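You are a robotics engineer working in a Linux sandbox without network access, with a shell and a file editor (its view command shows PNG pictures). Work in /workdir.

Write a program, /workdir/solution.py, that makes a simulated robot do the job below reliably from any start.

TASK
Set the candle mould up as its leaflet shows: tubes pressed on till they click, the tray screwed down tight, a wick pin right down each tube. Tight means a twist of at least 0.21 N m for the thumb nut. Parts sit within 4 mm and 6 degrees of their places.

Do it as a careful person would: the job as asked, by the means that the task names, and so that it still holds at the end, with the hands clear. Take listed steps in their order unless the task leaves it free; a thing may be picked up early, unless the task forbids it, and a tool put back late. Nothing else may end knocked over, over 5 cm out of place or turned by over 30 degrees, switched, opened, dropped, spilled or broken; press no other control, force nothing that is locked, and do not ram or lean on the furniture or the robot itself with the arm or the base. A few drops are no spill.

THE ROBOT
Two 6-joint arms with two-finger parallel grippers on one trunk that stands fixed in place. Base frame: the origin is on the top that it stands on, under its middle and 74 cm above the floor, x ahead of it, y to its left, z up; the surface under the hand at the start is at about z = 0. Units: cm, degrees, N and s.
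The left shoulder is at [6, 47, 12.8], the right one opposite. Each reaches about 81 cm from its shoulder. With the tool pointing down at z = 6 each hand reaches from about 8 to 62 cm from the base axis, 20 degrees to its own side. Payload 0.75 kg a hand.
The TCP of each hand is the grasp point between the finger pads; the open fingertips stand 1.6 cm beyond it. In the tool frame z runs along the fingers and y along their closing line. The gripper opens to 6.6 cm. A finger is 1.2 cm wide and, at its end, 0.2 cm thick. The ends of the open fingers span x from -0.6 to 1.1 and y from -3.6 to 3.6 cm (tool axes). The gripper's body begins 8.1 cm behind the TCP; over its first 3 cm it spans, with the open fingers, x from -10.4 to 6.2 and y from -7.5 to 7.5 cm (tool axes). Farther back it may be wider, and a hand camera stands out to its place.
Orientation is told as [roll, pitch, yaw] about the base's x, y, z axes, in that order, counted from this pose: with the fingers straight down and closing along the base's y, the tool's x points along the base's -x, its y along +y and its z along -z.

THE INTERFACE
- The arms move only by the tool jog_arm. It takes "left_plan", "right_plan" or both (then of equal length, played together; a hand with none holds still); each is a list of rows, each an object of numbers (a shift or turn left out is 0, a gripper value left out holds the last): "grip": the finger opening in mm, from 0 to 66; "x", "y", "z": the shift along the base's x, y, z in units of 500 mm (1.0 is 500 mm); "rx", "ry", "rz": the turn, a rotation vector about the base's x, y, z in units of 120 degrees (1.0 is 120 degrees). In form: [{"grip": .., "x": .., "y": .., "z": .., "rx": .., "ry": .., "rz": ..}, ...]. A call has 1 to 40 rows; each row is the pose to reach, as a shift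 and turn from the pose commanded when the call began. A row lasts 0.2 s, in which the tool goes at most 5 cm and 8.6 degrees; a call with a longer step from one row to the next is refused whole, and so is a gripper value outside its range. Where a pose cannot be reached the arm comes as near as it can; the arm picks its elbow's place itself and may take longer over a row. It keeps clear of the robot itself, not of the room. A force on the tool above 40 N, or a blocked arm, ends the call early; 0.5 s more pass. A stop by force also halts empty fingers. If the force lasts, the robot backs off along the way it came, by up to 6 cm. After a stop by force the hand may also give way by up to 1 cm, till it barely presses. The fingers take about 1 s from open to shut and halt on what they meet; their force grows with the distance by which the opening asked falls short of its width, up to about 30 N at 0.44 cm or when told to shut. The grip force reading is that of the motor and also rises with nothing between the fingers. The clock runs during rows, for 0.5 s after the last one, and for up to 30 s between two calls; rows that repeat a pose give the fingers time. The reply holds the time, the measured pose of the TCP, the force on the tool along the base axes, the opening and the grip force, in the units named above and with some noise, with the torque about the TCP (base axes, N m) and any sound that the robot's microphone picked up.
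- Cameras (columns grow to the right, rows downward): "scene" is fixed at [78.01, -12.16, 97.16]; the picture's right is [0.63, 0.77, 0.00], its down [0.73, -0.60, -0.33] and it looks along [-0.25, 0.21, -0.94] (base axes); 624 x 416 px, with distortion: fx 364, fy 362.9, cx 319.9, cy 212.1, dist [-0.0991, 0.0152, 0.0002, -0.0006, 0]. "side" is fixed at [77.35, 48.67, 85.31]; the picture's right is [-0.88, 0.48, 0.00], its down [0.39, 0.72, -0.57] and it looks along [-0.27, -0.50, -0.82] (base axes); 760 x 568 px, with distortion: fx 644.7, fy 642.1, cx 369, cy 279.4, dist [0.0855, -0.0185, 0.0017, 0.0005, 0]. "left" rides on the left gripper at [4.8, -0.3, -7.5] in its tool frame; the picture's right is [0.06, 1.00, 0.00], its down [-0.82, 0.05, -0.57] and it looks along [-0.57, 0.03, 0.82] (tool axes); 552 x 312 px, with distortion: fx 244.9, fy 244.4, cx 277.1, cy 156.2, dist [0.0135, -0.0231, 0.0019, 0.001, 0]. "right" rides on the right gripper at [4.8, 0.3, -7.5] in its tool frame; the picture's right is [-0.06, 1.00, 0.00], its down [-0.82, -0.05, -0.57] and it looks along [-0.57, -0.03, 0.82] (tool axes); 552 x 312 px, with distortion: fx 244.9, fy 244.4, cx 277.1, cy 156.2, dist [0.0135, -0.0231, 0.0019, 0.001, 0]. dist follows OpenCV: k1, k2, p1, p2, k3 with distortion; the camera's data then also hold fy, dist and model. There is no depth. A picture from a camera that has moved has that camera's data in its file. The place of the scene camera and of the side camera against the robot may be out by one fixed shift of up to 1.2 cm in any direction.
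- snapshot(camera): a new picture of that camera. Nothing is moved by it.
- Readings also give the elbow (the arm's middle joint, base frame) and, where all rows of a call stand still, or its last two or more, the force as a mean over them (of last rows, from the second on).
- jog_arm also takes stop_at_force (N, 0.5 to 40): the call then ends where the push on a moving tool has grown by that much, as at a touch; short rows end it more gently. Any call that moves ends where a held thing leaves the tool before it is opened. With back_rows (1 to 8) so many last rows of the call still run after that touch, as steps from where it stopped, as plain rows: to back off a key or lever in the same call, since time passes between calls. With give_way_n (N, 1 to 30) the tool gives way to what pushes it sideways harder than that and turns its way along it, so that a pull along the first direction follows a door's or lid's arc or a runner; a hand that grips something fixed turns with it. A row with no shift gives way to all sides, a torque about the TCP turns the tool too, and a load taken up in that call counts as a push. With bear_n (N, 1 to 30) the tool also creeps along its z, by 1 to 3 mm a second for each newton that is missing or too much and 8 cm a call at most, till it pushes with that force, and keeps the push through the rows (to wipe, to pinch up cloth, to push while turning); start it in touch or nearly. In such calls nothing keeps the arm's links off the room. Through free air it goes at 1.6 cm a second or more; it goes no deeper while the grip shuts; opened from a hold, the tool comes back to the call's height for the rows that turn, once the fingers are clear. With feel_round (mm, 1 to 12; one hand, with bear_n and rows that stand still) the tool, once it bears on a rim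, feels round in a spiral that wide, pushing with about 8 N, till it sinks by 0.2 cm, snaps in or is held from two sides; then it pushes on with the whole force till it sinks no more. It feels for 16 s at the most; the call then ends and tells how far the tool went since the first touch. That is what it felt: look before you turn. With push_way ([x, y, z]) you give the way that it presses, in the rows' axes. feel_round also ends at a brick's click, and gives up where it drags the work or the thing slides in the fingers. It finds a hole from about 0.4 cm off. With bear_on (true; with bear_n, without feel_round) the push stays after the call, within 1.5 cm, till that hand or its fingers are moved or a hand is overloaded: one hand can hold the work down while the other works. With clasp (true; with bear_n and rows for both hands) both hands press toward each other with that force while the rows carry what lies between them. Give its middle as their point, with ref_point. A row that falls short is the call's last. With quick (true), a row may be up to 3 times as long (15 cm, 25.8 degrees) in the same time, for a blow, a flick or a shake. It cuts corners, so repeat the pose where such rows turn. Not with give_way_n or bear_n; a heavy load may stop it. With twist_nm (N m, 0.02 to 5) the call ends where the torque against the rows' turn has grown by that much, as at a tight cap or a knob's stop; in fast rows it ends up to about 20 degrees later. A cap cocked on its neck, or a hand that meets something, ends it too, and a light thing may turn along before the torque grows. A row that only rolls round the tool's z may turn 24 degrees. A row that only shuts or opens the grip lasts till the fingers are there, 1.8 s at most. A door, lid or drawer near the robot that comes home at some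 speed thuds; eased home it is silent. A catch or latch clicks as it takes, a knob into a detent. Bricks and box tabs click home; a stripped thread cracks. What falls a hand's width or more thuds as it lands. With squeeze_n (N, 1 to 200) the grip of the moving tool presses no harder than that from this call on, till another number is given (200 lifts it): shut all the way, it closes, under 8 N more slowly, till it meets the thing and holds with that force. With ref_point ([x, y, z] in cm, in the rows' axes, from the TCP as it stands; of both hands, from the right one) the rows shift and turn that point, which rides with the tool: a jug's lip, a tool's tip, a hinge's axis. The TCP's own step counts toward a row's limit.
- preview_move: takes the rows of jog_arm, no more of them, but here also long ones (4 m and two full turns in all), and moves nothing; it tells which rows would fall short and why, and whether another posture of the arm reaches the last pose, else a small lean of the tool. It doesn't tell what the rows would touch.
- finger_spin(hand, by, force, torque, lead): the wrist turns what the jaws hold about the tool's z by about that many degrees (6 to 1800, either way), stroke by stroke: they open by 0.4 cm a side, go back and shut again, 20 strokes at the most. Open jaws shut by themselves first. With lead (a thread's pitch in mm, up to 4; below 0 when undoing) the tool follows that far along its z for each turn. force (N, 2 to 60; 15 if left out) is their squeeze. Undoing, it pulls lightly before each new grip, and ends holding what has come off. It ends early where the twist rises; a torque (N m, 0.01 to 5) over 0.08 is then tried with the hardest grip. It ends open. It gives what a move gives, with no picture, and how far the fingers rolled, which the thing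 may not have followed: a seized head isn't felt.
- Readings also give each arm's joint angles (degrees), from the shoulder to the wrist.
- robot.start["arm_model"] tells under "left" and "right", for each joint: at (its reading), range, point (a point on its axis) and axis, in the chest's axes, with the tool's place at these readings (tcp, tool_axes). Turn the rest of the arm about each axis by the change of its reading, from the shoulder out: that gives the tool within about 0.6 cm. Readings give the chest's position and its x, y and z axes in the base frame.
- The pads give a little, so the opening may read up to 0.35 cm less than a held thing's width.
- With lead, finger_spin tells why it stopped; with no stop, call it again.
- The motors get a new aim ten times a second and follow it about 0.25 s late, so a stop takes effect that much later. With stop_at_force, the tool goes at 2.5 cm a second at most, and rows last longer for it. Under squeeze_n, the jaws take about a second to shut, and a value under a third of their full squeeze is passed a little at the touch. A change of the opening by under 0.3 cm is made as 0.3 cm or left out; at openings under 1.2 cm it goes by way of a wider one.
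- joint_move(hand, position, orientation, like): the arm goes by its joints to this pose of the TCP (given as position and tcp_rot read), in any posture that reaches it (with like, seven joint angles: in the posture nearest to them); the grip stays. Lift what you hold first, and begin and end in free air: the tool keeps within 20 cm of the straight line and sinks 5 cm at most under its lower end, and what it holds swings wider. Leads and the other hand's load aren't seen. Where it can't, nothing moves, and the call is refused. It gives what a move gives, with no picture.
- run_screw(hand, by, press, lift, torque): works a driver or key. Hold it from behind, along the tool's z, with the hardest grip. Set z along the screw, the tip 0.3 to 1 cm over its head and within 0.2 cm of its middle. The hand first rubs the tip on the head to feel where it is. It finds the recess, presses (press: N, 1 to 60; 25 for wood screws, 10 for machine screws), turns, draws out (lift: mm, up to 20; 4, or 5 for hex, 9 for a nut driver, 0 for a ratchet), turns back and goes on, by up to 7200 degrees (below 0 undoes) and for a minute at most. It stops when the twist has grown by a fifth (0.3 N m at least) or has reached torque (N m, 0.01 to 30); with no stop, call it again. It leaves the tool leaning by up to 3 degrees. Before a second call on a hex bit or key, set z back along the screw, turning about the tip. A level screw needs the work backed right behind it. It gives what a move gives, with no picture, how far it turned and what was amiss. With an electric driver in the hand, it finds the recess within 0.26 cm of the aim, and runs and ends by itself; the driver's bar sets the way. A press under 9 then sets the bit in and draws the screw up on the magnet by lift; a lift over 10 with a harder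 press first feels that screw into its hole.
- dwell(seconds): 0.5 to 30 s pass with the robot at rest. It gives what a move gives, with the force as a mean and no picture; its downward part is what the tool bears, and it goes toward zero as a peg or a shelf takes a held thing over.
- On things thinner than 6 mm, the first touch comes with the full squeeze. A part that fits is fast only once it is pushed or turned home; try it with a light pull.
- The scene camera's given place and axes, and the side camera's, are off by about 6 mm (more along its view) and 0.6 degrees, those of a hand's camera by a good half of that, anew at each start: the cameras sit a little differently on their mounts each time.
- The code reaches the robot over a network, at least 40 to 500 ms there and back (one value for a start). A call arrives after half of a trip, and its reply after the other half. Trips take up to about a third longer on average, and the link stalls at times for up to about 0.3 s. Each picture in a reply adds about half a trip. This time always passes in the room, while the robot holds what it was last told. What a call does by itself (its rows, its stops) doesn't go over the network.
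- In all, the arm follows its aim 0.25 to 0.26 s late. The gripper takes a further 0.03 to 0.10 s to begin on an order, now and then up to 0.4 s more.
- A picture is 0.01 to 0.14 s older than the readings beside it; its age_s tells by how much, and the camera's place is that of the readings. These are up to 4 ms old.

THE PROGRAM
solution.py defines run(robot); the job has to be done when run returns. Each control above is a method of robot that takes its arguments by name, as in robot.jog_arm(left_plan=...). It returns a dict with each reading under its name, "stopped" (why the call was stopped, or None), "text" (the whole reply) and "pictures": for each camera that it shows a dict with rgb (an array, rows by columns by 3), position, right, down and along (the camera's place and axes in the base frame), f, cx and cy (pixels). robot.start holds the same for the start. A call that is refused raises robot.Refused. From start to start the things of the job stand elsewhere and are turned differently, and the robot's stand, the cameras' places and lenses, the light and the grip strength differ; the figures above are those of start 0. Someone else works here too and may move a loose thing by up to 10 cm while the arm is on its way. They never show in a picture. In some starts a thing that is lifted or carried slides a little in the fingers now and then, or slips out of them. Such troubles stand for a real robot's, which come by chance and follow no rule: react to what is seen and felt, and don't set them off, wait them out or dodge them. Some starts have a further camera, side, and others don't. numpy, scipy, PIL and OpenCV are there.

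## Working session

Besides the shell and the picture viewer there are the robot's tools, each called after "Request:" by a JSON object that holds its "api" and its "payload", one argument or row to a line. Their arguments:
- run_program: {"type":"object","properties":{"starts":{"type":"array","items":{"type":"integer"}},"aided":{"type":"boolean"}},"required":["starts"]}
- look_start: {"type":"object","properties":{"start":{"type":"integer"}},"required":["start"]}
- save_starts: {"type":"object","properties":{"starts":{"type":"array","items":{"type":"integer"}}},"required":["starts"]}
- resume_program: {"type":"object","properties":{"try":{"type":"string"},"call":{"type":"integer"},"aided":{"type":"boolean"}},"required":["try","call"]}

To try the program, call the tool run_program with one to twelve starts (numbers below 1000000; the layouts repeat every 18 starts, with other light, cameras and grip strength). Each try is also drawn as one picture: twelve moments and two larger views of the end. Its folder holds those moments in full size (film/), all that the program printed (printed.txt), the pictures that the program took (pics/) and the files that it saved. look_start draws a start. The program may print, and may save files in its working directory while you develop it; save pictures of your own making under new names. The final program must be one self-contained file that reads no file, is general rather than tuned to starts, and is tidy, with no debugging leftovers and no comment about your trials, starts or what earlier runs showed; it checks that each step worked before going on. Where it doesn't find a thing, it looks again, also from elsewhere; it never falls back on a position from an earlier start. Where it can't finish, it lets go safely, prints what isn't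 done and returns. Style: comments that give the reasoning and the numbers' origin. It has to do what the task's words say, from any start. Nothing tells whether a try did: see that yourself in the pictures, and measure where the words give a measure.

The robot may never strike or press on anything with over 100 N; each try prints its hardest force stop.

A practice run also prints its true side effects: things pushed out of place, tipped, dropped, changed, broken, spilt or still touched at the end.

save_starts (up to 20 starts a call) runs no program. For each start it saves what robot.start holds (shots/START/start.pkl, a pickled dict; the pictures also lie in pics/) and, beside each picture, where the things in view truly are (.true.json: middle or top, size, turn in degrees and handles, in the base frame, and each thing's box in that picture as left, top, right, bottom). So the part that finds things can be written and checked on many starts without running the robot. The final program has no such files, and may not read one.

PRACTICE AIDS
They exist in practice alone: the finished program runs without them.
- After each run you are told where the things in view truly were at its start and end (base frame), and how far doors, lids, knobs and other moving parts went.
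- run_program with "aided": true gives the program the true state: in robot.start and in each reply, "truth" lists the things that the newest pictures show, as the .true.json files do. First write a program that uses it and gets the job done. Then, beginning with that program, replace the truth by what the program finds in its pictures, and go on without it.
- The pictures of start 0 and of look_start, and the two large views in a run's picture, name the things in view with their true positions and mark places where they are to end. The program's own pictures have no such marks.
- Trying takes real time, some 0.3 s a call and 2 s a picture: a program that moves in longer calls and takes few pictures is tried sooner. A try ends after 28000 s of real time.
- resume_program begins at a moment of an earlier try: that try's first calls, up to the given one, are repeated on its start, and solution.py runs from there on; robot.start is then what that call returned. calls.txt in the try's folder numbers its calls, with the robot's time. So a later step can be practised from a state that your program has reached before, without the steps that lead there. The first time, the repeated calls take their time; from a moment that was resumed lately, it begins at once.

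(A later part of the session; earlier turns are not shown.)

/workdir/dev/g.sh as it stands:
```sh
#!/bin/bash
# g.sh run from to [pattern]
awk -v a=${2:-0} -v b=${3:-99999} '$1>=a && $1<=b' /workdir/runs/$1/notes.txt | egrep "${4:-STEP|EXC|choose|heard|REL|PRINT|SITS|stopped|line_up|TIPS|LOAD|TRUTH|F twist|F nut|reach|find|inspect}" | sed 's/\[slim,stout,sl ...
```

```bash
cd /workdir && cat src/h_hand.py
```

```text
# ---------------------------------------------------------------------------------------------
# Taking a thing, and putting it into its place.
# ---------------------------------------------------------------------------------------------
class Handler(Planner):
    def inspect(self, arm, thing):
        """From close by: is it there, a tube of the kind and a nut the way up that it seemed?
        Tells the thing that is there."""
        view, m = self.review(arm.side), thing.pose
        guesses = [(thing, m)] + [(thing, m @ FLIP)] * (thing in self.nuts)
        guesses += [(t, shifted(m, UP * (width(t) - width(thing)) / 2 * (abs(m[2, 2]) < 0.7)))
                    for t in self.tubes if thing in self.tubes and not t.found and t.kind != thing.kind][:1]
        saved, results, parent = self.belief.save(), [], thing.parent
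        near, far = doubt((0.3, 0.3, 0.15), 3), doubt((1, 1, 0.25), (4, 4, 7))
        for (kind, at), doubts in itertools.product(guesses, (near, far)):
            thing.found = False
            view.hiders = self.hiders()
            kind.put(at, np.minimum(doubts, ways_of_lying(kind)[1]), parent)
            fit(self.belief, view, [kind])
            support = Trace(view, kind).support()
            odds = backing([view], kind) + support - 0.15 * norm(kind.place - m[:3, 3])
            odds -= 0.2 * (kind is not thing or upside_down(kind))
            results.append((odds, support, kind, self.belief.save()))
            self.belief.restore(saved)
            kind.found = False
        _, support, kind, state = max(results, key=lambda result: result[0])
        if support < 0.45:
            thing.lose()
            return None
        self.belief.restore(state)
        kind.found = True
        rest(self, kind)
        return kind

    def take(self, plan):
        """Tells False if the thing isn't as the plan has it; nothing is touched then."""
        arm, thing, way, grip = plan.arm, plan.thing, plan.take.way, plan.grip.tip @ plan.grip.pose
        thing.relabel(inverse(thing.pose) @ plan.take.pose @ inverse(grip))
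        was = thing.pose
        arm.tried.append(plan.take.pose)
        self.go(arm, arm.reach(shifted(plan.take.pose, HOVER * way), 0), grip=OPEN)
        if self.inspect(arm, thing) is not thing or (np.array(apart(was, thing.pose)) > (0.8, 8)).any():
            return False
        arm.exit, arm.width = way, plan.grip.width
        self.glide(arm, shifted(thing.pose @ grip, 3.5 * way), grip=min(OPEN, arm.width + 1.6))
        thing.loosen(np.minimum(doubt(0.15, 1.5), ways_of_lying(thing)[1]))
        if (self.look(arm.side, thing).verdict[thing] or 0) < 0.3:
            raise Trouble("the %s has moved" % thing.name)
        rest(self, thing)
        self.settle(arm, shifted(thing.pose @ grip, 3.5 * way), 0.3, tries=2)
        for back in (0.8, 0):
            self.glide(arm, shifted(thing.pose @ grip, back * way), step=0.8)
            self.settle(arm, shifted(thing.pose @ grip, back * way), 0.15, tries=2)
        self.grip(arm, 0)
        if not -min(0.45, arm.width / 2) < arm.opening - arm.width < 0.25:
            raise Trouble("the fingers closed to %.1f cm on the %s" % (arm.opening, thing.name))
        # The pads centre it and square it up; along them it stays where it was.
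        held, grip = inverse(arm.pose) @ thing.pose @ plan.grip.tip, plan.grip.pose
        at = apply(held, grip[:3, 3]) * (1, 0, 1)
        held[:3, :3] = swing(held[:3, :3] @ grip[:3, 1], (0, 1, 0)) @ held[:3, :3]
        held[:3, 3] += at - apply(held, grip[:3, 3])
        thing.put(arm.pose @ held, doubt((0.25, 0.08, 0.25), (1.5, 3, 1.5)), arm, arm.pose[:3, :3])
        arm.load, arm.origin = thing, was
        self.glide(arm, shifted(arm.pose, RISES[thing.name][0] * UP), step=0.8)  # off a peg, out of a hole
        arm.exit = None
        self.look_at_load(arm, [arm.side], 1)
        return True

    def fetch(self, pool, near, goals):
        """Get one of the pool's things into a hand, in a grip that suits one of the goals. One
        that lies loose on the mould is in the way, so it comes first."""
        plan = None
        for _ in range(8):
            astray = [thing for thing in pool if thing.found and self.foot.shape.distance(
                apply(inverse(self.foot.pose), [thing.place * (1, 1, 0) + UP]))[0] < 0]
            plan = (self.choose(astray, goals) or plan and self.choose(pool, goals)
                    or self.hunt(pool, near, lambda: self.choose(pool, goals)))
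            near = plan.thing.place
            if self.take(plan):
                if plan.goal.base:
                    return plan
                self.put_down(plan.arm, plan.goal.pose)
        raise Trouble("no %s came into a hand" % pool[0].name)

    def look_at_load(self, arm, cameras, slid):
        """It may have slid along the pads or turned between them, by about `slid` times 3 mm. If
        a picture doesn't bear that out, the other has the first say, and then the load is sought
        farther off. One camera alone is easily fooled, so a far guess has to suit them all better."""
        thing, views, results = arm.load, [self.look(name) for name in cameras], []
        saved, was = self.belief.save(), thing.state
        near, far = doubt((0.3, 0.03, 0.3), (0.7, 4, 0.7)) * slid, doubt((0.7, 0.12, 0.7), (2.5, 14, 2.5))
        for doubts, order in itertools.product((near, far), (views, views[::-1])[:len(views)]):
            self.belief.restore(saved)
            thing.loosen(doubts, arm.pose[:3, :3], arm.pose[:3, 3])
            for view in order:  # the own camera is so near that it sees the load well or not at all
                fit(self.belief, view, [thing], 0.55 if view.camera.parent is arm else 0.35)
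            seen = [trace.support() for view in views for trace in gather(view, [thing])[0]] or [1]
            if doubts is near and min(seen) > 0.55:
                return
            moved, turned = apart(np.eye(4), thing.state @ inverse(was))
            odds = np.mean(seen) - 0.08 * (doubts is far) - 0.1 * moved - 0.005 * turned
            results.append((odds, max(seen), self.belief.save()))
        _, support, state = max(results, key=lambda result: result[0])
        self.belief.restore(state)
        if support < (0.3 if thing in self.tubes else 0.45):  # steel mirrors the wood and shows less outline
            raise Trouble("the %s isn't in the fingers as it should be" % thing.name)

    def aligned(self, arm, target):
        """The tool's pose that puts its load there, turning a round one as little as can be."""
        m = arm.load.pose
        if arm.load is self.tray:
            m = min(likenesses(self.tray, target), key=lambda option: apart(option, m)[1])
        else:
            m = pose(swing(m[:3, 2], target[:3, 2]) @ m[:3, :3], target[:3, 3])
        return m @ inverse(arm.load.state)

    def bring(self, arm, target):
        """Carry the load to above the target. Tells the stance in which it is to be let go."""
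        thing, rise = arm.load, RISES[arm.load.name][1]
        poses = [m @ inverse(thing.state) for m in likenesses(thing, target)]
        give = self.stance(arm, poses, arm.width + 1, rise, but=[thing])
        if give.pose is None:
            raise Trouble("the %s can't be put in place as it is held" % thing.name)
        arm.tried.append(give.pose)
        self.go(arm, arm.reach(shifted(give.pose, rise * UP), 0))
        return give

    def watch(self, arm, points, poses, across):
        """Have the other hand's camera look at these points, from clear of these poses of the
        tool and across the line of sight of the camera `across`. Tells the cameras to use."""
        other, sight = self.other(arm), unit((points.mean(0) - self.cameras[across].place) * (1, 1, 0))
        hidden = unit(arm.pose[:3, 1] * (1, 1, 0)) * (arm.load in self.nuts)  # from there, behind a finger
        joints = [q for q in (arm.reach(m, 0) for m in poses) if q is not None]
        avoid = np.vstack([arm.balls(q, arm.parts(OPEN)) for q in joints + [arm.true]])

        def dislike(line):
            alike = (1.5 if across == arm.side else 6) * (line @ sight) ** 2
            return alike + 4 * (unit(line[:2]) @ hidden[:2]) ** 4

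        for q in self.vantages(other, points, (17, 21, 26), (20, 35, 50), avoid, dislike):
            try:
                self.travel(other, q, grip=OPEN)
                self.review(other.side)
                return [other.side, arm.side]
            except Trouble:
                if not arm.load:
                    raise
        self.park(other)
        return [arm.side] + self.fixed

    def line_up(self, arm, cameras, target, slot):
        """Look and correct till the load hangs just over the target's mouth. Tells the doubt about
        where its tips are."""
        height, weights = slot.entry + slot.gap, (1, 1, 0.3, slot.lever, slot.lever, slot.span)
        self.regain(arm)
        for _ in range(5):
            goal, before = shifted(self.aligned(arm, target.pose), height * UP), arm.q
            at = apply(goal @ arm.load.state, slot.tips).mean(0)
            if self.settle(arm, goal, slot.within, at, weights, tries=0) < slot.within:
                break
            if apart(arm.pose, goal)[0] > 0.6:
                self.glide(arm, goal, step=0.8)
            if self.settle(arm, goal, 0.7 * slot.within, at, weights) > 0.4:
                raise Trouble("something holds the %s back" % arm.load.name)
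            if arm.q is before:
                break
            self.look_at_load(arm, cameras, 0.1)
        rows = [arm.load.shifts(tip, target.base)[:2] for tip in apply(arm.load.pose, slot.tips)]
        return math.sqrt(max(np.linalg.eigvalsh(r @ self.belief.cov @ r.T)[-1] for r in rows))

    def height(self, thing, target, slot):
        """How far its tips are above their places; infinite if they are beside them."""
        tips = apply(inverse(target.pose) @ thing.pose, slot.tips)
        aside = cdist(tips[:, :2], np.array(slot.tips)[:, :2]).min(1).max()
        return (tips - slot.tips)[:, 2].max() if aside < 0.45 else np.inf

    def enter(self, arm, target, slot, tries=5):
        """Carry the load over its place and lower it a little way in. A camera tells little about
        the distance along its line of sight, so in doubt, or after a miss, it looks from another
        side. A nut, whose bore has only 1 mm to spare, is also felt into place after each miss,
        and a tube from its third miss on."""
        thing, across, was = arm.load, arm.side, None
        self.jolt(0.1)
        for attempt in range(tries):
            if was is None:
                was, give = target.pose, self.bring(arm, target.pose)
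            arm.exit, points = give.way, apply(target.pose, slot.mouth)
            cameras = self.watch(arm, points, [shifted(give.pose, d * give.way) for d in (0, HOVER)], across)
            across = cameras[0]
            if apart(was, target.pose)[0] > 2:  # someone has moved the mould
                self.back_off(arm)
                was = None
                continue
            base = Trace(self.samples[across], target.base)
            if base.weight > 30 and base.support() < 0.2:
                raise Trouble("the mould isn't to be seen where it stood")
            self.look_at_load(arm, cameras, 0.1 if attempt == 1 else 1)
            if self.line_up(arm, cameras, target, slot) > slot.within / 2 and not attempt:
                continue
            self.sink(arm, points.mean(0), slot.gap + slot.dip)
            for feel in (False, True)[:1 + (attempt >= {"nut": 0, "tube": 2}.get(thing.name, tries))]:
                if feel:
                    self.stir(arm, points.mean(0))
                self.jolt(0.1 if feel else 0.05)
                self.look_at_load(arm, cameras, 0.4)
                if self.height(thing, target, slot) < slot.entry - slot.dip / 2:
                    return cameras
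            sunk = target.pose[2, 3] + slot.entry - thing.place[2]
            self.sink(arm, points.mean(0), -max(0.3, sunk) - slot.gap)
        raise Trouble("the %s doesn't go into its place" % thing.name)

    def back_off(self, arm):
        if arm.load and arm.exit is not None:
            arm.exit = None
            self.glide(arm, shifted(arm.pose, RISES[arm.load.name][1] * UP))

    def let_go(self, arm, parent=None):
        """Open the fingers just enough, and leave by the way that was planned."""
        thing, arm.load = arm.load, None
        if thing:
            thing.put(thing.pose, doubt(0.15, 2), parent)
        self.grip(arm, min(OPEN, arm.width + 1))
        way, arm.exit = arm.exit, None
        away = [shifted(arm.pose, far * way) for far in np.arange(HOVER, 1, -1)]
        self.glide(arm, next((m for m in away if arm.reach(m, 0) is not None), away[-1]))

    def put_down(self, arm, spot):
        """Stand the load on a spot. The arm is soft, so it may aim 1 mm too low."""
        thing, arm.exit = arm.load, self.bring(arm, spot).way
        with contextlib.suppress(Trouble):  # even if it isn't seen, it is best let go near the table
            self.look_at_load(arm, [arm.side], 1)
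        for height in (0.7, -0.1):
            self.glide(arm, shifted(self.aligned(arm, spot), height * UP), step=0.6)
        self.let_go(arm)
        thing.put(pose(spot[:3, :3], (*thing.place[:2], spot[2, 3])), doubt(0.2, 2))
```

```bash
cd /workdir && cat src/i_job.py
```

```text
# ---------------------------------------------------------------------------------------------
# The job.
# ---------------------------------------------------------------------------------------------
TIGHT, ENOUGH = 0.21, 0.32  # N m: what is asked, and what leaves room for the reading's error
PATIENCE = 6  # failed steps in a row
FINGERTIP = 0.25  # its thickness

# How a part goes into its place. It first touches `entry` above it; it is lined up `gap` higher,
# with its leading `tips` right to `within`, and is in if it then goes `dip` deeper. A tilt
# counts with `lever` and a turn with `span`. `mouth` holds the points that a camera should see.
Slot = collections.namedtuple("Slot", "entry gap dip tips within lever span mouth")


def steady(readings):
    """The twist that these readings prove. One is 0.03 N m off, so it takes the mean of two
    successive ones, or a single one less 0.1."""
    return max(*np.convolve([0, *readings], (0.5, 0.5)), max(readings) - 0.1)


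class Job(Handler):
    def __init__(self, robot):
        super().__init__(robot)
        self.seats = [Place(self.foot, pose(None, (x, 0, TUBE_TOP - TUBE_LENGTH / 2)), kind)
                      for x, kind in SEATS]
        self.deck = Place(self.foot, pose(None, TUBE_TOP * UP))
        self.studs = [Place(self.foot, pose(None, (x, 0, THREAD_TOP + NUT_HEIGHT / 2)))
                      for x in (-POST_X, POST_X)]
        self.holes = [Place(self.tray, pose(None, (x, 0, TRAY_FLOOR + PIN_HEAD - PIN_LENGTH)))
                      for x, _ in SEATS]
        self.failures = 0  # since a step last worked

    def sits(self, arm, thing, target, cameras, shift, tilt):
        """Whether the thing that the arm has let go is seen within so much of the target. If so, it is
        taken to be there. A wrong no costs much, so it takes three looks from different sides."""
        point = thing.shape.spots.mean(0)
        deep = apply(target.at, point)[2] - apply(thing.state, point)[2]  # so far, the fingers slid down it
        left = shifted(thing.state, max(0, deep) * UP)
        self.jolt(0.1)
        for again in (1, 1, 0):
            thing.put(target.base.pose @ left, np.zeros(6), target.base)
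            thing.loosen(doubt(0.2, tilt), pivot=apply(thing.pose, point))
            seen = max(self.look(name, thing).verdict[thing] or 0 for name in cameras)
            off = inverse(target.pose) @ thing.pose
            turned = min(apart(np.eye(4), m)[1] for m in likenesses(thing, off)) * (thing is self.tray)
            if seen > 0.4 and norm(apply(off, point) - point) < shift and max(
                    turned, angle_between(off[:3, 2], UP)) < tilt:
                target.fill(thing)
                return True
            if again:
                cameras = self.watch(arm, apply(target.pose, thing.shape.spots), [], cameras[0])
        thing.put(thing.pose, doubt(0.2, 2))  # it counts as loose, and in the way till a close look says no
        return False

    def fit_tube(self):
        plan = self.fetch(self.tubes, self.tube_board.place, [seat for seat in self.seats if not seat.thing])
        arm, tube, seat, clicks = plan.arm, plan.thing, plan.goal, self.clicks
        entry = PLUG_TOP - TUBE_TOP + TUBE_LENGTH
        mouth = around(TUBE_RADIUS[tube.kind] + 0.1, [entry + 0.3 - TUBE_LENGTH / 2])
        cameras = self.enter(arm, seat, Slot(entry, 0.5, 0.5, [-TUBE_LENGTH / 2 * UP], 0.1, 4, 0.3, mouth))
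        self.press(arm, tube.state[:3, 3], range(4, 23, 3), 1.0)
        self.let_go(arm, self.foot)
        seat.fast = self.clicks > clicks
        if seat.fast:
            seat.fill(tube)
        elif not self.sits(arm, tube, seat, cameras, 0.35, 3):
            raise Trouble("the tube doesn't stand on its plug")

    def press_rim(self, seat):
        """The pads slip along steel at about 20 N. For more, the fingertips are set on the tube's
        rim, one on each side."""
        tube, clicks, options = seat.thing, self.clicks, []
        opening = 2 * TUBE_RADIUS[tube.kind] - TUBE_WALL - FINGERTIP

        def top(height):
            return pose(None, tube.place + (TUBE_LENGTH / 2 + height) * UP)

        for arm, tilt, roll in itertools.product(self.arms.values(), (0, 15, 30, 45), (0, 180)):
            tip = np.array([PAD_MIDDLE + np.sign(tilt) * (-0.4 if roll else 0.5), 0, 1.6])  # lowest corner
            poses = [top(0.8) @ spin @ pose(leaning(0, tilt, roll)) @ pose(None, -tip) for spin in SPINS]
            stance = self.stance(arm, poses, opening, 3, but=[tube])
            options.append((stance.cost + (tilt / 30) ** 2, arm, stance.pose, tip))
        _, arm, m, tip = min(options, key=lambda option: option[0])
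        if m is None:
            raise Trouble("no hand gets onto the tube's rim")
        arm.tried.append(m)
        tool = pose(m[:3, :3]) @ pose(None, -tip)
        self.go(arm, arm.reach(shifted(m, 3 * UP), 0), grip=OPEN)
        self.review(arm.side)
        self.grip(arm, opening)
        arm.exit, arm.width = UP, opening
        for height in (1.5, 0.4):
            self.glide(arm, top(height) @ tool, step=0.8)
            self.look(arm.side, tube)
            self.settle(arm, top(height) @ tool, 0.07, top(height)[:3, 3], (1, 1, 0.3, 1, 1, 0.1))
        self.sink(arm, top(0)[:3, 3], apply(arm.pose, tip)[2] - top(0)[2, 3])
        self.press(arm, tip, range(4, 38, 3), 1.2)
        self.jolt(0.1)
        arm.exit = None
        self.glide(arm, shifted(arm.pose, 4 * UP))
        if self.clicks == clicks:
            raise Trouble("the tube doesn't click")
        seat.fast = True

    def fit_tray(self):
        arm, entry = self.fetch([self.tray], self.tray.place, [self.deck]).arm, STUD_TOP - TUBE_TOP
        holes = grid((-POST_X, POST_X), [0], [0])
        mouth = np.vstack([around(0.6, [entry]) + hole for hole in holes])
        cameras = self.enter(arm, self.deck, Slot(entry, 0.4, 0.7, holes, 0.07, 4, POST_X, mouth))
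        self.glide(arm, self.aligned(arm, self.deck.pose), step=0.4)
        self.let_go(arm, self.foot)
        if not self.sits(arm, self.tray, self.deck, cameras, 0.35, 2):
            raise Trouble("the tray doesn't lie on the tubes")

    def fit_nut(self):
        plan = self.fetch(self.nuts, self.pin_board.place, [stud for stud in self.studs if not stud.thing])
        entry, tip = STUD_TOP - THREAD_TOP, -NUT_HEIGHT / 2 * UP
        slot = Slot(entry, 0.3, 0.7, [tip], 0.06, 1, 0.1, tip + around(0.6, (0.4, entry)))
        cameras = self.enter(plan.arm, plan.goal, slot)
        self.let_go(plan.arm, self.foot)
        if not self.sits(plan.arm, plan.thing, plan.goal, cameras, 0.4, 8):
            raise Trouble("the nut isn't on its stud")

    def strokes(self, stud):
        """The best arm and tool poses, in the foot's frame, for turning a nut clockwise. Upright, only
        the last joint turns; where the arm is too short for that, the hand leans and goes round on a
        cone. It stays at one height, with the fingertips 7 mm over the tray."""
        best, axis = (np.inf,), pose(None, (stud.at[0, 3], 0, THREAD_END + 0.6))
        for arm, tilt, roll in itertools.product(self.arms.values(), range(0, 41, 5), (0, 180)):
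            grip = low_grip(0, 0, -0.3, tilt, roll) @ pose(None, (PAD_MIDDLE * (tilt == 0), 0, 0))
            arcs, last = [[]], None
            for angle in range(360, -360, -10) if (tilt / 20) ** 2 < best[0] else ():
                m = axis @ pose(rot_z(angle)) @ grip
                q = arm.reach(self.foot.pose @ m, 8)
                cost = np.inf if q is None or q[2] < 42 else arm.strain(q) + self.crowding(
                    arm, [self.foot.pose @ m], hand_balls(2 * NUT_RADIUS + 1), [stud.thing])
                if cost > 8 or last is None or np.abs(q - last).max() > 30:
                    arcs.append([])
                if cost <= 8:
                    arcs[-1].append((cost, m))
                last = q
            for arc, n in itertools.product(arcs, (5, 7, 10, 15, 22)):
                for costs, poses in (zip(*arc[i:i + n]) for i in range(len(arc) - n + 1)):
                    cost = max(costs) + (tilt / 20) ** 2 + 2 * (tilt > 0) + 30 / (n - 1)
                    best = (cost, arm, poses) if cost < best[0] else best
        if len(best) == 1:
            raise Trouble("no hand can turn the nut")
        return best[1:]

    def stroke(self, arm, poses, stops, idle=None):
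        """Turn through the poses, open, and turn back. Tells the twist that was read at the `stops`
        (numbers of poses). With `idle`, an empty stroke's readings, it takes the nut along, tells
        what comes on top of those, and goes no farther than is enough. A tight nut rolls out of the
        pads; that shows as their closing by more than its knurls account for (0.9 mm)."""
        def turn_through(steps, lead, relax):
            path = [arm.reach(shifted(self.foot.pose @ poses[k], -lead * k / 36 * UP), -4) for k in steps]
            if any(q is None for q in path) or self.follow(arm, path, relax)["stopped"]:
                raise Trouble("the %s hand can't go round the nut" % arm.side)

        self.jolt(0.04)
        self.tray.loosen(doubt((0.02, 0.02, 0), 0.05))
        self.look(arm.side)
        self.settle(arm, self.foot.pose @ poses[0], 0.15, weights=(1, 1, 0.6, 3, 3, 0.3), tries=2)
        if idle:
            self.grip(arm, 0)
            if abs(arm.opening - arm.width) > 0.4:
                raise Trouble("the fingers closed to %.1f cm on the nut" % arm.opening)
        read, closed = [], arm.opening
        for begin, end in zip([0, *stops], stops):
            turn_through(range(begin + 1, end + 1), PITCH, False)
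            read.append(arm.torque[2] - (idle(end) if idle else 0))
            if idle and (steady(read) > ENOUGH or arm.opening < closed - 0.13):
                break
        self.play(arm, [arm.lead(arm.q, 0)], grip=arm.width + 1)
        turn_through(range(end - 1, -1, -1), 0, True)
        return read

    def screw(self, stud):
        """Stroke by stroke down the thread. The twist that is read in an empty stroke is the wrist's
        friction. Where the thread's end may be near, the twist is read at every pose, in which it grows
        by about 0.05 N m. If the pads slip before it is ENOUGH, a few more strokes get what they can."""
        (arm, poses), nut = self.strokes(stud), stud.thing
        self.park(self.other(arm))
        self.go(arm, arm.reach(shifted(self.foot.pose @ poses[0], 3.5 * UP), -4), grip=OPEN)
        self.review(arm.side)
        nut.loosen(doubt((0, 0, 0.4), 0))
        support = self.look(arm.side, nut).verdict[nut]
        if support is not None and support < 0.3:
            nut.lose()
            stud.thing = None
            raise Trouble("the nut is no longer on its stud")
        arm.exit, arm.width, steps = UP, width(nut), range(1, len(poses))
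        self.glide(arm, shifted(self.foot.pose @ poses[0], 2.3 * UP), grip=arm.width + 1)
        self.settle(arm, shifted(self.foot.pose @ poses[0], 2.3 * UP), 0.15)
        self.glide(arm, self.foot.pose @ poses[0], step=0.7)
        idle = np.polynomial.Polynomial.fit(steps, self.stroke(arm, poses, steps), 2 if len(steps) > 6 else 0)
        best, hard, thread = 0, 0, (THREAD_TOP - THREAD_END) / PITCH
        for turns in np.arange(1, 36 * (thread + 4) / len(steps)) * len(steps) / 36:
            near = hard or self.failures or turns > thread - 0.7
            read = self.stroke(arm, poses, steps if near else steps[-1:], idle)
            best, hard = max(best, steady(read)), hard + (max(read) > 0.17)
            self.jolt(0.25 * (hard > 0))
            if best > ENOUGH or hard > 2 and best > (TIGHT + ENOUGH) / 2 or hard > 4 and best > TIGHT:
                break
        self.let_go(arm)
        self.jolt(0.2)
        self.tray.loosen(doubt((0.05, 0.05, 0.03), 0.2))  # its holes have 1 mm of play
        if best < TIGHT:
            raise Trouble("the nut has taken only %.2f N m" % best)
        stud.at = pose(None, (stud.at[0, 3], 0, THREAD_END + NUT_HEIGHT / 2))
        nut.put(stud.pose, doubt((0.05, 0.05, 0.5), 1), self.foot)
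        cameras = self.watch(arm, apply(stud.pose, around(NUT_RADIUS, (-0.7, 0.7))), [], arm.side)
        if max(self.look(name, nut).verdict[nut] or 0 for name in cameras) > 0.5 and (
                nut.place[2] > stud.pose[2, 3] + 0.4):
            raise Trouble("the nut is tight before it is down")
        nut.put(stud.pose, doubt(0.05, 1), self.foot)
        stud.fast = True

    def fit_pin(self):
        """The pin's round tip finds the hole from 1.5 mm off, and below that the plug's funnel."""
        plan = self.fetch(self.pins, self.pin_board.place, [hole for hole in self.holes if not hole.thing])
        arm, hole, entry = plan.arm, plan.goal, PIN_LENGTH - PIN_HEAD
        slot = Slot(entry, 0.4, 0.9, [np.zeros(3)], 0.07, 1.5, 0.1, around(0.3, (entry, entry + 2)))
        cameras = self.enter(arm, hole, slot, tries=8)
        for height in (5, 2, 1.5, 0.05):  # it is set upright before its tip comes to the funnel
            self.glide(arm, shifted(self.aligned(arm, hole.pose), height * UP), step=0.5)
            if height >= 2:
                self.look_at_load(arm, cameras, 0.4)
        self.let_go(arm, self.tray)
        if not self.sits(arm, plan.thing, hole, cameras, 0.35, 5):
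            raise Trouble("the pin isn't right down")

    def agenda(self):
        """What isn't done, each with the step that does it, in the leaflet's order."""
        if not self.surveyed:
            yield "the parts aren't found", self.survey
        for seat in self.seats:
            if seat.thing and not seat.fast:
                yield "a tube hasn't clicked", functools.partial(self.press_rim, seat)
        if not all(seat.thing for seat in self.seats):
            yield "not all tubes are on", self.fit_tube
        if not self.deck.thing:
            yield "the tray isn't on", self.fit_tray
        for stud in self.studs:
            if stud.thing and not stud.fast:
                yield "a nut isn't tight", functools.partial(self.screw, stud)
        if not all(stud.thing for stud in self.studs):
            yield "not both nuts are on", self.fit_nut
        if not all(hole.thing for hole in self.holes):
            yield "not all wick pins are in", self.fit_pin

    def recover(self):
        """Get the hands free and out from among the things; each step is tried for itself."""
        self.jolt(0.3)
        for arm in self.arms.values():
            for step in (self.back_off, self.stow, self.stow, self.shed, self.shed, self.leave):
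                try:
                    step(arm)
                except Trouble as trouble:
                    print("Trouble:", trouble)

    def stow(self, arm):
        """Set the load down on a free spot, or else lay it where it came from."""
        thing = arm.load
        if thing:
            held = [Plan(0, arm, thing, Grip(0, inverse(thing.state), arm.width), None, None, None)]
            costs = [(plan.cost + norm(spot[:3, 3] - thing.place) / 20, spot)
                     for spot in self.spots(thing) for plan in self.extend(held, spot, True)]
            self.put_down(arm, min(costs + [(20, arm.origin)], key=lambda option: option[0])[1])

    def shed(self, arm):
        """A load that is held askew is lowered just as it hangs, and let go 4 mm over the wood."""
        if arm.load:
            parts, level = arm.parts(), pose(arm.pose[:3, :3])
            low = (apply(level, parts[:, :3])[:, 2] - parts[:, 3]).min()
            poses = [pose(None, place + (0.4 - low) * UP) @ spin @ level
                     for place in self.bare_places(arm.load) for spin in SPINS[::2]]
            stance = self.stance(arm, poses, arm.width + 1, 5, but=[arm.load])
            if stance.pose is None:
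                raise Trouble("there is no place for the %s" % arm.load.name)
            self.go(arm, arm.reach(shifted(stance.pose, 5 * UP), 0))
            arm.exit = stance.way
            self.glide(arm, stance.pose, step=0.6)
            self.let_go(arm)

    def leave(self, arm):
        if arm.load or arm.exit is not None:
            arm.exit = UP if arm.exit is None else arm.exit
            self.let_go(arm)

    def work(self):
        """Each step checks its own result. One that fails is taken up anew, from what is seen then."""
        while self.failures < PATIENCE:
            _, step = next(self.agenda(), (None, None))
            if not step:
                break
            try:
                step()
                self.failures = 0
                for arm in self.arms.values():
                    arm.tried = []
            except Trouble as trouble:
                print("Trouble:", trouble)
                self.recover()
                self.failures += 1
        for arm in self.arms.values():
            with contextlib.suppress(Trouble):
                self.park(arm)
        return [what for what, _ in self.agenda()]


def run(robot):
    left = Job(robot).work()
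    print("Not done: %s." % "; ".join(left) if left else "The mould is set up.")
```

```bash
cd /workdir && cat src/d_arm.py
```

```text
# ---------------------------------------------------------------------------------------------
# An arm has three sets of joint angles: where it is told to go (aim), what it reads (q), and
# where it truly is. Friction and sag part the first two, the filter's unknowns the last two.
# ---------------------------------------------------------------------------------------------
STICTION = np.array([0.13, 0.5, 0.42, 0.2, 0.25, 0.25])  # degrees that a joint stops short
BINDING = np.array([0.0, 0.07, 0.0, 0.0, 0.0, 0.0])  # and so much more for each N m of load
DROOP = np.array([0.0, 0.25, -0.08, 0.0, 0.0, 0.0])  # degrees that it sags in any posture
SOFTNESS = np.array([0.0, 0.135, 0.115, 0.5, 0.3, 0.0])  # and so much more for each N m
GIVE = np.array([0.6, 0.17, 0.14, 1.6, 0.75, 1.6])  # degrees that it yields to a N m of pressing
SCATTER = np.array([0.04, 0.2, 0.1, 0.09, 0.09, 0.09])  # degrees by which a short move errs
SLACK = np.array([0.1, 0.12, 0.15, 0.2, 0.22, 0.2])  # degrees of error that vary with posture
PARKED = np.array([-10.0, -25, 90, 0, 80, 0])  # folded back, out of all cameras' way
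STRETCHED = 58  # with the elbow under this, friction shows as up to 40 N along the arm


def read_pose(reply, side):
    roll, pitch, yaw = reply[side + "_tcp_rot"]
    return pose(rot_z(yaw) @ rot_y(pitch) @ rot_x(roll) @ DOWN, reply[side + "_position"])


class Arm:
    def __init__(self, belief, side, start):
        self.belief, self.side = belief, side
        self.load, self.width = None, 0.0  # what it holds, and how wide that is between the pads
        self.origin = None  # where it took that from
        self.exit = None  # while it is among things, the way by which it can leave
        self.tried = []  # tool poses that it has been after since a step last worked
        self.told, self._kin = (Kinematics(start["arm_model"][side], start["chest position"]) for _ in "ab")
        # The unknowns: where the shoulder is (cm), each joint's zero, and its slack (degrees).
        self.state = np.zeros(15)
        self.span = belief.enrol(self, np.r_[0.7, 0.7, 0.3, 0.6, 0.6, 0.6, 2, 2.2, 2.2, SLACK])
        self.q = self.told.joints(read_pose(start, side))
        self.aim = self.q.copy()
        self.short = np.zeros((2, 6))  # how much more lead each joint has needed lately, either way
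        self._pose, self.sighted = None, False
        self.fingers = Thing(belief, "fingers", fingers_shape())
        self.fingers.put(self.pose, doubt(0.02, 0.1), self)
        self.read(start)

    def read(self, reply):
        """Take a new reading. Joints and pose are both rounded, to 0.1 degrees and 0.1 mm;
        together they tell more. The farther the joints went, the more of their slack is new."""
        self.opening, self.squeeze = reply[self.side + "_opening"], reply[self.side + "_gripper_force"]
        self.force = np.array(reply[self.side + "_contact_force"])
        self.torque = np.array(reply[self.side + "_ft_torque"])
        q, m = np.array(reply[self.side + "_joint angles"])[REAL_JOINTS], read_pose(reply, self.side)
        rough, trust = self.told.forward(q), np.repeat((7, 1 / DEG), 3)
        rows = trust[:, None] * twists(pose(place=-m[:3, 3])) @ self.told.joint_twists(q) * DEG
        off = trust * np.r_[m[:3, 3] - rough[:3, 3], turn_vector(m[:3, :3] @ rough[:3, :3].T)]
        q = q + np.linalg.solve(rows.T @ rows + np.eye(6), rows.T @ off)
        keep = np.exp(-np.abs(q - self.q) / 25 - np.abs(q - self.q).max() / 100)
        slack, cov = slice(self.span.stop - 6, self.span.stop), self.belief.cov
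        cov[slack] *= keep[:, None]
        cov[:, slack] *= keep
        cov[slack, slack] += np.diag((1 - keep ** 2) * SLACK ** 2)
        self.q, self.state = q, np.r_[self.state[:9], self.state[9:] * keep]

    @property
    def kin(self):
        self._kin.shoulder = self.told.shoulder + self.state[:3]
        return self._kin

    @property
    def error(self):
        return self.state[3:9] + self.state[9:]

    @property
    def true(self):
        return self.q + self.error

    @property
    def pose(self):
        if self._pose is None or self._pose[0] is not self.q or self._pose[1] is not self.state:
            self._pose = self.q, self.state, self.kin.forward(self.true)
        return self._pose[2]

    def correct(self, delta):
        self.state = self.state + delta

    def since(self, state):
        return self.state - state

    def jacobian(self):
        j, joints = np.zeros((6, len(self.belief.cov))), self.kin.joint_twists(self.true) * DEG
        j[:, self.span] = np.hstack([np.eye(6, 3), joints, joints])
        return j

    def moves(self, point):
        """3x6: how a point that rides with the tool shifts for a degree of each joint."""
        return (twists(pose(place=-point)) @ self.kin.joint_twists(self.true))[:3] * DEG

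    def weight(self, q):
        """Gravity's torque on each joint in N m, with the links as three point masses (kg)."""
        tool, elbow, wrist, _ = self.told.links(q)
        masses = ((0.9, (self.told.shoulder + 2 * elbow) / 3, 2), (0.8, (elbow + 2 * wrist) / 3, 3),
                  (0.9, apply(tool, (0, 0, -12)), 6))
        columns, total = self.told.joint_twists(q), np.zeros(6)
        for mass, at, n in masses:
            total[:n] -= 0.098 * mass * (columns[2] + np.cross(columns[3:].T, at)[:, 2])[:n]
        return total

    def stiction(self, q):
        return STICTION + BINDING * np.abs(self.weight(q))

    def lead(self, q, way):
        """The aim that brings the joints to rest at q when they come that way."""
        return q + way * self.stiction(q) - DROOP - SOFTNESS * self.weight(q)

    def leeway(self, true):
        return self.told.leeway(true - self.error)

    def reach(self, m, leeway=3):
        """The true joints for a pose of the tool, or None if it is out of reach."""
        q = self.kin.joints(m)
        return q if q is not None and self.leeway(q) >= leeway else None

    def strain(self, q):
        """What a posture costs. Near a limit there is no room to correct, and with the elbow
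        nearly straight, friction reads as a force that stops the arm."""
        return max(0, (55 - q[2]) / 12) ** 2 + max(0, (20 - self.leeway(q)) / 8) ** 2

    def parts(self, opening=None, load=True):
        """The hand and what it holds, as balls in the tool's frame."""
        balls = hand_balls(self.opening if opening is None else opening)
        return np.vstack([balls, carried(self.load, self.load.state)]) if load and self.load else balls

    def balls(self, true, parts):
        tool, elbow, wrist, _ = self.kin.links(true)
        t, shoulder = np.linspace(0, 1, 7)[:-1, None], self.kin.shoulder
        links = np.vstack([shoulder + t[2:] * (elbow - shoulder), elbow + t * (wrist - elbow)])
        return np.c_[np.vstack([links, apply(tool, parts[:, :3])]), np.r_[np.full(LINKS, 4.2), parts[:, 3]]]


LINKS = 10  # balls along the upper arm and forearm
TRUNK = 12.0  # the robot keeps its arms so far from its own axis


def carried(thing, grip):
    balls = thing.shape.balls()
    return np.c_[apply(grip, balls[:, :3]), balls[:, 3]]


def between(balls, others):
    return (cdist(balls[:, :3], others[:, :3]) - others[:, 3]).min(1) - balls[:, 3]


class Trouble(Exception):
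    """A step didn't work as planned; the caller looks again and tries anew."""


class Rig:
    """The robot with its cameras, and the things on the table."""

    def __init__(self, robot):
        start = robot.start
        self.robot, self.belief, self.things = robot, Belief(), []
        self.random, self.clicks = np.random.default_rng(0), 0
        self.arms = {side: Arm(self.belief, side, start) for side in ("left", "right")}
        self.cameras, self.samples = {}, {}
        for name, picture in start["pictures"].items():  # the doubts are those that are told
            if name in self.arms:
                mount = inverse(read_pose(start, name)) @ given_pose(picture)
                self.cameras[name] = Frame(self.belief, mount, doubt((0.25, 0.25, 0.4), 0.4), self.arms[name])
            else:
                self.cameras[name] = Frame(self.belief, given_pose(picture), doubt((0.8, 0.8, 1.2), 0.6))

    def add(self, name, shape, kind=None):
        self.things.append(Thing(self.belief, name, shape, kind))
        return self.things[-1]

    def other(self, arm):
        return self.arms["left" if arm.side == "right" else "right"]

    def call(self, name, **arguments):
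        try:
            reply = getattr(self.robot, name)(**arguments)
        except self.robot.Refused as refusal:
            raise Trouble("the robot refused a move: %s" % refusal) from refusal
        for arm in self.arms.values():
            arm.read(reply)
        self.clicks += any(sound in str(reply.get("heard")) for sound in ("snap", "click"))
        return reply

    # -- looking --------------------------------------------------------------------------------

    def hiders(self):
        return [(thing, inverse(thing.pose)) for thing in self.things if thing.found]

    def view(self, name, picture=None):
        picture = picture or self.robot.snapshot(camera=name)["pictures"][name]
        own, view = self.arms.get(name), View(picture, self.cameras[name])
        if own and not own.sighted and own.opening > OPEN - 0.05:
            # The open fingers show how the camera sits on its hand, to 0.3 mm.
            own.sighted = (fit(self.belief, view, [own.fingers], least=0.7)[own.fingers] or 0) >= 0.7
        self.samples[name] = view if not own or own.opening > OPEN - 0.05 else self.samples[name]
        view.hiders = self.hiders()
        for arm in self.arms.values():
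            if arm is own:
                for corners in finger_outlines(arm.opening):
                    hull = cv2.convexHull(view.project(apply(arm.pose, corners)).astype(np.int32))
                    cv2.fillPoly(view.covered, [hull], 1)
                view.covered = cv2.dilate(view.covered, np.ones((9, 9), np.uint8))
            else:
                balls = arm.balls(arm.true, arm.parts(load=False))
                view.balls = np.vstack([view.balls, balls * (1, 1, 1, 1.3)])
        return view

    def vantages(self, arm, points, distances, slopes, avoid=None, dislike=lambda sight: 0):
        """Postures from which the arm's camera sees these points, the best one first. `avoid`
        holds balls where the other arm is yet to go, `dislike` prices a line of sight."""
        mount, other, target = self.cameras[arm.side].state, self.other(arm), points.mean(0)
        options = []  # the picture is free between the fingers and, 17 degrees up, beyond their tips
        for far, slope, azimuth, roll, up in itertools.product(
                distances, slopes, range(0, 360, 20), range(0, 360, 45), (0, 17)):
            axes = leaning(azimuth, 90 - slope, roll)
            q = arm.reach(pose(axes @ rot_x(-up), target - far * axes[:, 2]) @ inverse(mount), 8)
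            if q is not None:
                options.append((arm.strain(q) + far / 8 + dislike(axes[:, 2]) + norm(q - arm.true) / 300, q))
        probe, rated = copy.copy(self.samples[arm.side]), []
        probe.hiders = self.hiders()
        probe.balls = other.balls(other.true, other.parts(load=False)) * (1, 1, 1, 1.3)
        for cost, q in sorted(options, key=lambda option: option[0]):
            if len(rated) >= 4 and cost > rated[3][0]:
                break
            balls = arm.balls(q, arm.parts(OPEN))
            if self.gaps(arm, balls).min() > 3 and (avoid is None or between(balls, avoid).min() > 4.5):
                probe.pose = arm.kin.forward(q) @ mount
                rated.append((cost + 10 * (1 - probe.shows(points).mean()), q))
                rated.sort(key=lambda option: option[0])
        return [q for _, q in rated[:4]]

    # -- keeping clear --------------------------------------------------------------------------

    def gaps(self, arm, balls, but=(), alone=False, soft=()):
        """From each ball to the table, the trunk, the things and, unless `alone`, the other arm. The
        `soft` things roll or slide aside, and may be nudged by 0.7 cm."""
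        flat = balls.reshape(-1, 4)
        gap = np.minimum(flat[:, 2], np.hypot(flat[:, 0], flat[:, 1]) - TRUNK) - flat[:, 3]
        for thing in self.things:
            if thing.found and thing not in but and thing is not arm.load:
                m = thing.pose
                far = np.linalg.norm(flat[:, :3] - apply(m, thing.middle), axis=1) - flat[:, 3]
                near = far < thing.radius + 4
                if near.any():
                    off = thing.shape.distance(apply(inverse(m), flat[near, :3])) - flat[near, 3]
                    off = np.maximum(off, 0.07 + off / 10) if thing in soft else off
                    gap[near] = np.minimum(gap[near], off)
        if not alone:
            other = self.other(arm)
            gap = np.minimum(gap, between(flat, other.balls(other.true, other.parts(load=False))) - 1.5)
        return gap.reshape(balls.shape[:-1])

    def route(self, arm, start, goal):
        """Corners of a clear path in joint space, or None. It keeps 3 cm off everything, which covers
        the joints' lag, except near its ends; it tries the direct way, then higher ones."""
        parts = arm.parts()
        ends = np.array([arm.balls(q, parts) for q in (start, goal)])
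        room = self.gaps(arm, ends).min(1)

        def clear(a, b):
            path = np.linspace(a, b, int(np.abs((b - a) * (1, 1, 0.8, 0.4, 0.4, 0.3)).max() / 1.5) + 2)
            balls = np.array([arm.balls(q, parts) for q in path])
            off = np.linalg.norm(balls[:, None] - ends, axis=3).max(2)
            return (self.gaps(arm, balls).min(1) >= np.minimum(3, (room + off / 6).min(1) - 0.6)).all()

        def raised(q, by, wild):
            m = arm.kin.forward(q)
            back = unit((arm.kin.shoulder - m[:3, 3]) * (1, 1, 0))
            for pull in (0, 0.4, 0.8):
                above = arm.reach(shifted(m, by * (UP + pull * back)), 0)
                if above is not None:
                    break
            else:
                above = q - (0, by, 0, 0, 0, 0)
            above = above + wild * self.random.standard_normal(6) * (1, 1, 1, 2, 2, 2)
            return above if arm.leeway(above) >= 0 else q

        options = [(a, b, 0) for a in (0, 5, 12, 22) for b in (0, 5, 12, 22)]
        options.sort(key=sum)
        options += [(*self.random.uniform(3, 35, 2), wild) for wild in np.linspace(2, 25, 80)]
        for up, down, wild in options:
            corners = [start, raised(start, up, wild), raised(goal, down, wild), goal]
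            if all(clear(corners[k], corners[k + 1]) for k in (1, 0, 2)):
                return corners
        return None

    # -- moving ---------------------------------------------------------------------------------

    def play(self, arm, aims, grip=None, **options):
        """Send aims as rows, cut finely enough for the limits on a row and on a call."""
        rows, last = [], arm.aim
        for aim in aims:
            pace = 7 if min(aim[2], last[2]) > STRETCHED else 2.5  # degrees a row
            for n in itertools.count(int(np.abs(aim - last).max() / pace) + 1):
                steps = np.linspace(last, aim, n + 1)
                poses = [arm.told.forward(q) for q in steps]
                if (np.max([apart(a, b) for a, b in zip(poses, poses[1:])], 0) < (4, 8)).all():
                    break
            rows, last = rows + list(steps[1:]), aim
        while True:
            base, plan = arm.told.forward(arm.aim), []
            for aim in rows[:40]:
                m = arm.told.forward(aim)
                shift, angles = m[:3, 3] - base[:3, 3], turn_vector(m[:3, :3] @ base[:3, :3].T) / DEG
                row = np.r_[shift / 50, angles / 120]  # the rows' units
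                if plan and max(norm(row[:3]), norm(row[3:])) > 1:
                    break
                plan.append(dict(zip(("x", "y", "z", "rx", "ry", "rz"), row.tolist())))
                if grip is not None:
                    plan[-1]["grip"] = float(np.clip(10 * grip, 0, 66))
            reply = self.call("jog_arm", **{arm.side + "_plan": plan}, **options)
            arm.aim, rows = rows[len(plan) - 1], rows[len(plan):]
            if reply["stopped"] or "bear_n" in options:
                arm.aim = arm.q.copy()
            for holder in self.arms.values():
                if holder.load and (holder.opening < holder.width - min(0.5, holder.width / 2)
                                    or holder is arm and "left the tool" in str(reply["stopped"])):
                    thing, holder.load = holder.load, None
                    thing.lose()
                    raise Trouble("the %s slipped out of the fingers" % thing.name)
            if reply["stopped"] or not rows:
                return reply

    def regain(self, arm):
        """Rows count from the robot's own aim, which is unknown after a stop and drifts by
        millimetres over many calls. A joint_move to where the arm is names it outright."""
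        aim = arm.lead(arm.q, 0)
        m = arm.told.forward(aim)
        with contextlib.suppress(Trouble):
            self.call("joint_move", hand=arm.side, position=m[:3, 3].tolist(),
                      orientation=Rotation.from_matrix(m[:3, :3] @ DOWN).as_euler("xyz", True).tolist(),
                      like=np.insert(aim, 2, 0).tolist())
            arm.aim = aim

    def follow(self, arm, path, relax=True, **options):
        """Go along true joint angles, with the aim leading each joint by its friction. At the
        end the lead is taken back, or the joints would creep on by a millimetre a second."""
        aims, last, way = [], arm.q, np.zeros(6)
        for true in path:
            q = true - arm.error
            way = np.where(np.abs(q - last) > 0.02, np.sign(q - last), way)
            if np.abs(q - last).max() > 8:
                aims.append(arm.lead(last + (q - last) / 50, way))
            aims.append(arm.lead(q, way))
            last = q
        return self.play(arm, aims + [aims[-1]] * 2 + [arm.lead(last, 0)] * relax, **options)

    def travel(self, arm, goal, grip=None):
        """Go to true joint angles through free air, if need be by way of the parked posture. Friction
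        alone can stop a call, so stops end it only if they come again at the same place."""
        stops = []
        while True:
            corners = self.route(arm, arm.true, goal)
            if not corners:
                out = self.route(arm, arm.true, PARKED)
                onward = out and self.route(arm, PARKED, goal)
                if not onward:
                    raise Trouble("no clear way for the %s arm" % arm.side)
                corners = out + onward
            if self.gaps(arm, arm.balls(arm.true, arm.parts())).min() > 1:
                self.regain(arm)
            path = [b for a, b in zip(corners, corners[1:]) if np.abs(b - a).max() > 0.01]
            if not path or not self.follow(arm, path, grip=grip)["stopped"]:
                return
            stops.append(arm.pose)
            near, earlier = (3, stops[:-1]) if arm.q[2] > STRETCHED else (0.7, stops[:-2])
            if len(stops) > 10 or any(apart(m, arm.pose)[0] < near for m in earlier):
                raise Trouble("the %s arm was stopped on its way" % arm.side)

    def glide(self, arm, goal, step=1.5, **options):
        """Go straight to a true pose, by `step` cm a row. With the elbow nearly straight,
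        friction alone can stop it; then it tries again."""
        for _ in range(3):
            far, angle = apart(arm.pose, goal)
            n = int(max(far, angle / 4) / step) + 1
            path = [arm.reach(blend(arm.pose, goal, (k + 1) / n), -2) for k in range(n)]
            if any(q is None for q in path):
                raise Trouble("out of the %s arm's reach" % arm.side)
            if not self.follow(arm, path, **options)["stopped"]:
                return
            if arm.q[2] > 48:
                break
        raise Trouble("the %s hand met something" % arm.side)

    def settle(self, arm, goal, within, at=None, weights=(1, 1, 1, 3, 3, 3), tries=5):
        """Close in on a true pose by the readings. The miss is taken at the point `at`, with
        weights on its shifts and turns (cm a radian). Every joint that moves adds its own
        scatter, so only those are moved that gain more than that. Tells the miss that is left."""
        weigh = np.diag(weights) @ twists(pose(place=-(goal[:3, 3] if at is None else at)))
        for left in range(tries, -1, -1):
            target = arm.reach(goal, -2)
            if target is None:
                raise Trouble("out of the %s arm's reach" % arm.side)
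            columns = weigh @ arm.kin.joint_twists(arm.true) * DEG
            miss = columns @ (target - arm.true)
            if norm(miss) < within or not left:
                return norm(miss)
            best, noise = (norm(miss) ** 2, []), np.linalg.norm(columns, axis=0) * SCATTER
            for chosen in list(itertools.product((0, 1), repeat=6))[1:]:
                some = columns * chosen
                step = np.linalg.solve(some.T @ some + np.eye(6) * 0.02 ** 2, some.T @ miss)
                best = min(best, (norm(some @ step - miss) ** 2 + norm(noise * chosen) ** 2, list(step)))
            if not best[1]:
                return norm(miss)
            way, q = np.sign(best[1]), arm.q + best[1]
            aim = arm.lead(q, way) + way * arm.short[(way > 0) * 1, range(6)]
            if self.play(arm, [aim] * 3 + [arm.lead(q, 0)])["stopped"]:
                raise Trouble("the %s hand met something" % arm.side)
            arm.short[(way > 0) * 1, range(6)] += 0.4 * (way * (q - arm.q)).clip(-0.4, 0.4)
            arm.short = arm.short.clip(-0.7 * STICTION, 0.7)

    def sink(self, arm, point, depth):
        """Lower a point by a short way, as straight as can be. Near the shoulder's own height, that
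        joint does it alone, while friction holds the others exactly where they are."""
        way = arm.moves(point)[:, 1]
        if norm(way[:2]) > 0.06 * abs(way[2]):
            return self.glide(arm, shifted(arm.pose, -depth * UP), step=0.4)
        steps = np.linspace(0, depth, int(abs(depth) / 0.3) + 2)[1:]
        if self.follow(arm, [arm.true - np.eye(6)[1] * d / way[2] for d in steps])["stopped"]:
            raise Trouble("the %s hand met something" % arm.side)

    def stir(self, arm, point):
        """Lead a point that rests on a rim round a widening spiral, by the waist and the wrist, till
        it drops. The shoulder aims 5 mm too low, which presses with only about 3 N: with the 8 N
        of feel_round, the load would slide in the fingers."""
        moves = arm.moves(point)
        aside = np.linalg.pinv(moves[:2] * (1, 0, 0, 1, 1, 0))
        deep, shoulder = arm.true - np.eye(6)[1] * 0.5 / moves[2, 1], arm.q[1]
        for half in np.arange(80).reshape(8, 10):
            path = [deep + aside @ rot_z(18 * k)[:2, 0] * (0.08 + 0.003 * k) for k in half]
            if self.follow(arm, path, relax=False)["stopped"] or (shoulder - arm.q[1]) * moves[2, 1] > 0.3:
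                break
        self.play(arm, [arm.lead(arm.q, 0)])

    def press(self, arm, point, pushes, travel):
        """Push straight down at a point of the tool with these forces in turn, till there is a
        click or it has sunk by `travel`. Left to itself, the soft wrist would give way sideways
        and tip the work over; so each joint is told its share, and what still strays is led back."""
        goal, clicks, extra, stopped = arm.pose, self.clicks, np.zeros(6), False
        for push in [*pushes, 0]:
            sunk = apply(goal, point)[2] - apply(arm.pose, point)[2]
            push *= self.clicks == clicks and sunk < travel and not stopped
            q = arm.kin.joints(shifted(goal, -sunk * UP)) - arm.error
            share = -push / 100 * arm.moves(apply(arm.pose, point))[2] / DEG  # N m
            extra = (extra + 0.6 * (q - arm.q)) * (push > 0)
            aim = arm.lead(q, (share / 2).clip(-1, 1)) + GIVE * share + extra
            stopped = self.play(arm, [aim] * 4)["stopped"]
            if not push:
                return

    def grip(self, arm, opening):
        return self.play(arm, [arm.aim], grip=opening)
```

```bash
cd /workdir && ls runs/046_start60 | tail -30; cat dev/replay.py; cat dev/t55.py; W=220 dev/g.sh 046_start60 165 185 'plan|take|inspect|Trouble|find|truth|hunt' | head -40
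```

```text
find0790.pk
find0793.pk
find0796.pk
find0799.pk
find0802.pk
find0806.pk
find0810.pk
find0813.pk
find0817.pk
find0820.pk
find0823.pk
find0826.pk
find0830.pk
find0833.pk
find0836.pk
find0840.pk
find0843.pk
find0846.pk
find0849.pk
find0852.pk
find0855.pk
find0858.pk
find0861.pk
find0864.pk
log.pkl
notes.txt
o
pics
printed.txt
solution.py
from core import *
import core, glob, json
class Done(BaseException): pass
class Replay:
    """Gives back the logged replies of a run, in order."""
    class Refused(Exception): pass
    def __init__(s, run, count=0, stop=1e9):
        d='/workdir/runs/%s/'%run; L=pickle.load(open(d+'log.pkl','rb')); s.start=L[0][2]; s.stop=stop
        pics=[f for f in sorted(glob.glob(d+'pics/*.png'),key=lambda f:int(os.path.basename(f).split('_')[0])) if not os.path.basename(f).startswith('000')]
        pics=iter(pics); s.calls={l[4]:(l[0],l[1],l[2] if l[0]!='snapshot' else next(pics)) for l in L[1:]}
        s.count=count; s.time=0
    def picture(s,n):
        f=s.calls[n][2]; p={k:np.array(v) if isinstance(v,list) else v for k,v in json.load(open(f[:-4]+'.json')).items()}; p['rgb']=cv2.imread(f)[...,::-1].copy(); return p
    def __getattr__(s,name):
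        def f(**k):
            if s.count>=s.stop: raise Done()
            if name!='snapshot' and s.calls[s.count+1][0]=='snapshot': return s.last
            while name=='snapshot' and s.calls[s.count+1][0]!='snapshot':
                s.count+=1; [a.read(s.calls[s.count][2]) for a in s.job.arms.values()]
            s.count+=1; n,kk,r=s.calls[s.count]
            if n!='snapshot': s.last=r; return r
            assert n==name,(s.count,n,name)
            if n=='snapshot':
                assert kk==k,(kk,k); return {'pictures':{k['camera']:s.picture(s.count)}}
            return r
        return f
def at(run,ck,stop=1e9):
    job,count=undump('/workdir/runs/%s/%s.ck'%(run,ck)); job.robot=Replay(run,count,stop); job.robot.job=job; [setattr(a,'tried',getattr(a,'tried',[])) for a in job.arms.values()]; return job
def step(job):
    try: next(job.agenda())[1]()
    except Done: pass
def save(view,things,file='../view/a.png',scale=2): cv2.imwrite(file,overlay(view,things,scale))
from world import *
import core
core.note=lambda *a: None
real=Planner.blind
if sys.argv[2]=='0': Planner.blind=lambda *a: False
for s in map(int,sys.argv[1].split(",")):
    t0=time.time(); out=[]; j=world(s,-1)
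    for k in range(9):
        goals=[x for x in j.seats if not x.thing]
        if not goals: break
        p=j.choose(j.tubes,goals)
        if not p: out.append('none'); break
        out.append('%s%s %.0f(%.1f,%.1f)%s'%(p.thing.kind[:2],p.arm.side[0],angle_between(p.give.pose[:3,2],-UP),p.take.cost,p.give.cost,('D' if not p.goal.base else '')+('B' if real(j,p.arm,p.give.pose) else '')))
        if p.goal.base: p.goal.fill(p.thing)
        else: p.thing.put(p.goal.pose,doubt(.01,.01))
    print('%2d'%s,' | '.join(out),'%.0fs'%(time.time()-t0),flush=True)
 165 inspect right stout -> None (1.1s)
 165 > hunt [ 71.2 -15.1 2.1] 
 171 find [stout,slim,slim,stout] [ 53. 89. -33. 3.] -> ['[68.84 -9.15 2.06]/89', None, None, None] (7.0s)
 174 find [slim,slim,stout] [ 35. 71. -33. 3.] -> [None, None, None] (5.6s)
 177 find [slim,slim,stout] [ 53. 89. -51. -15.] -> [None, None, None] (6.0s)
 180 find [slim,slim,stout] [ 53. 89. -15. 21.] -> [None, None, None] (10.7s)
 183 find [slim,slim,stout] [ 35. 71. -51. -15.] -> [None, None, None] (10.6s)
```

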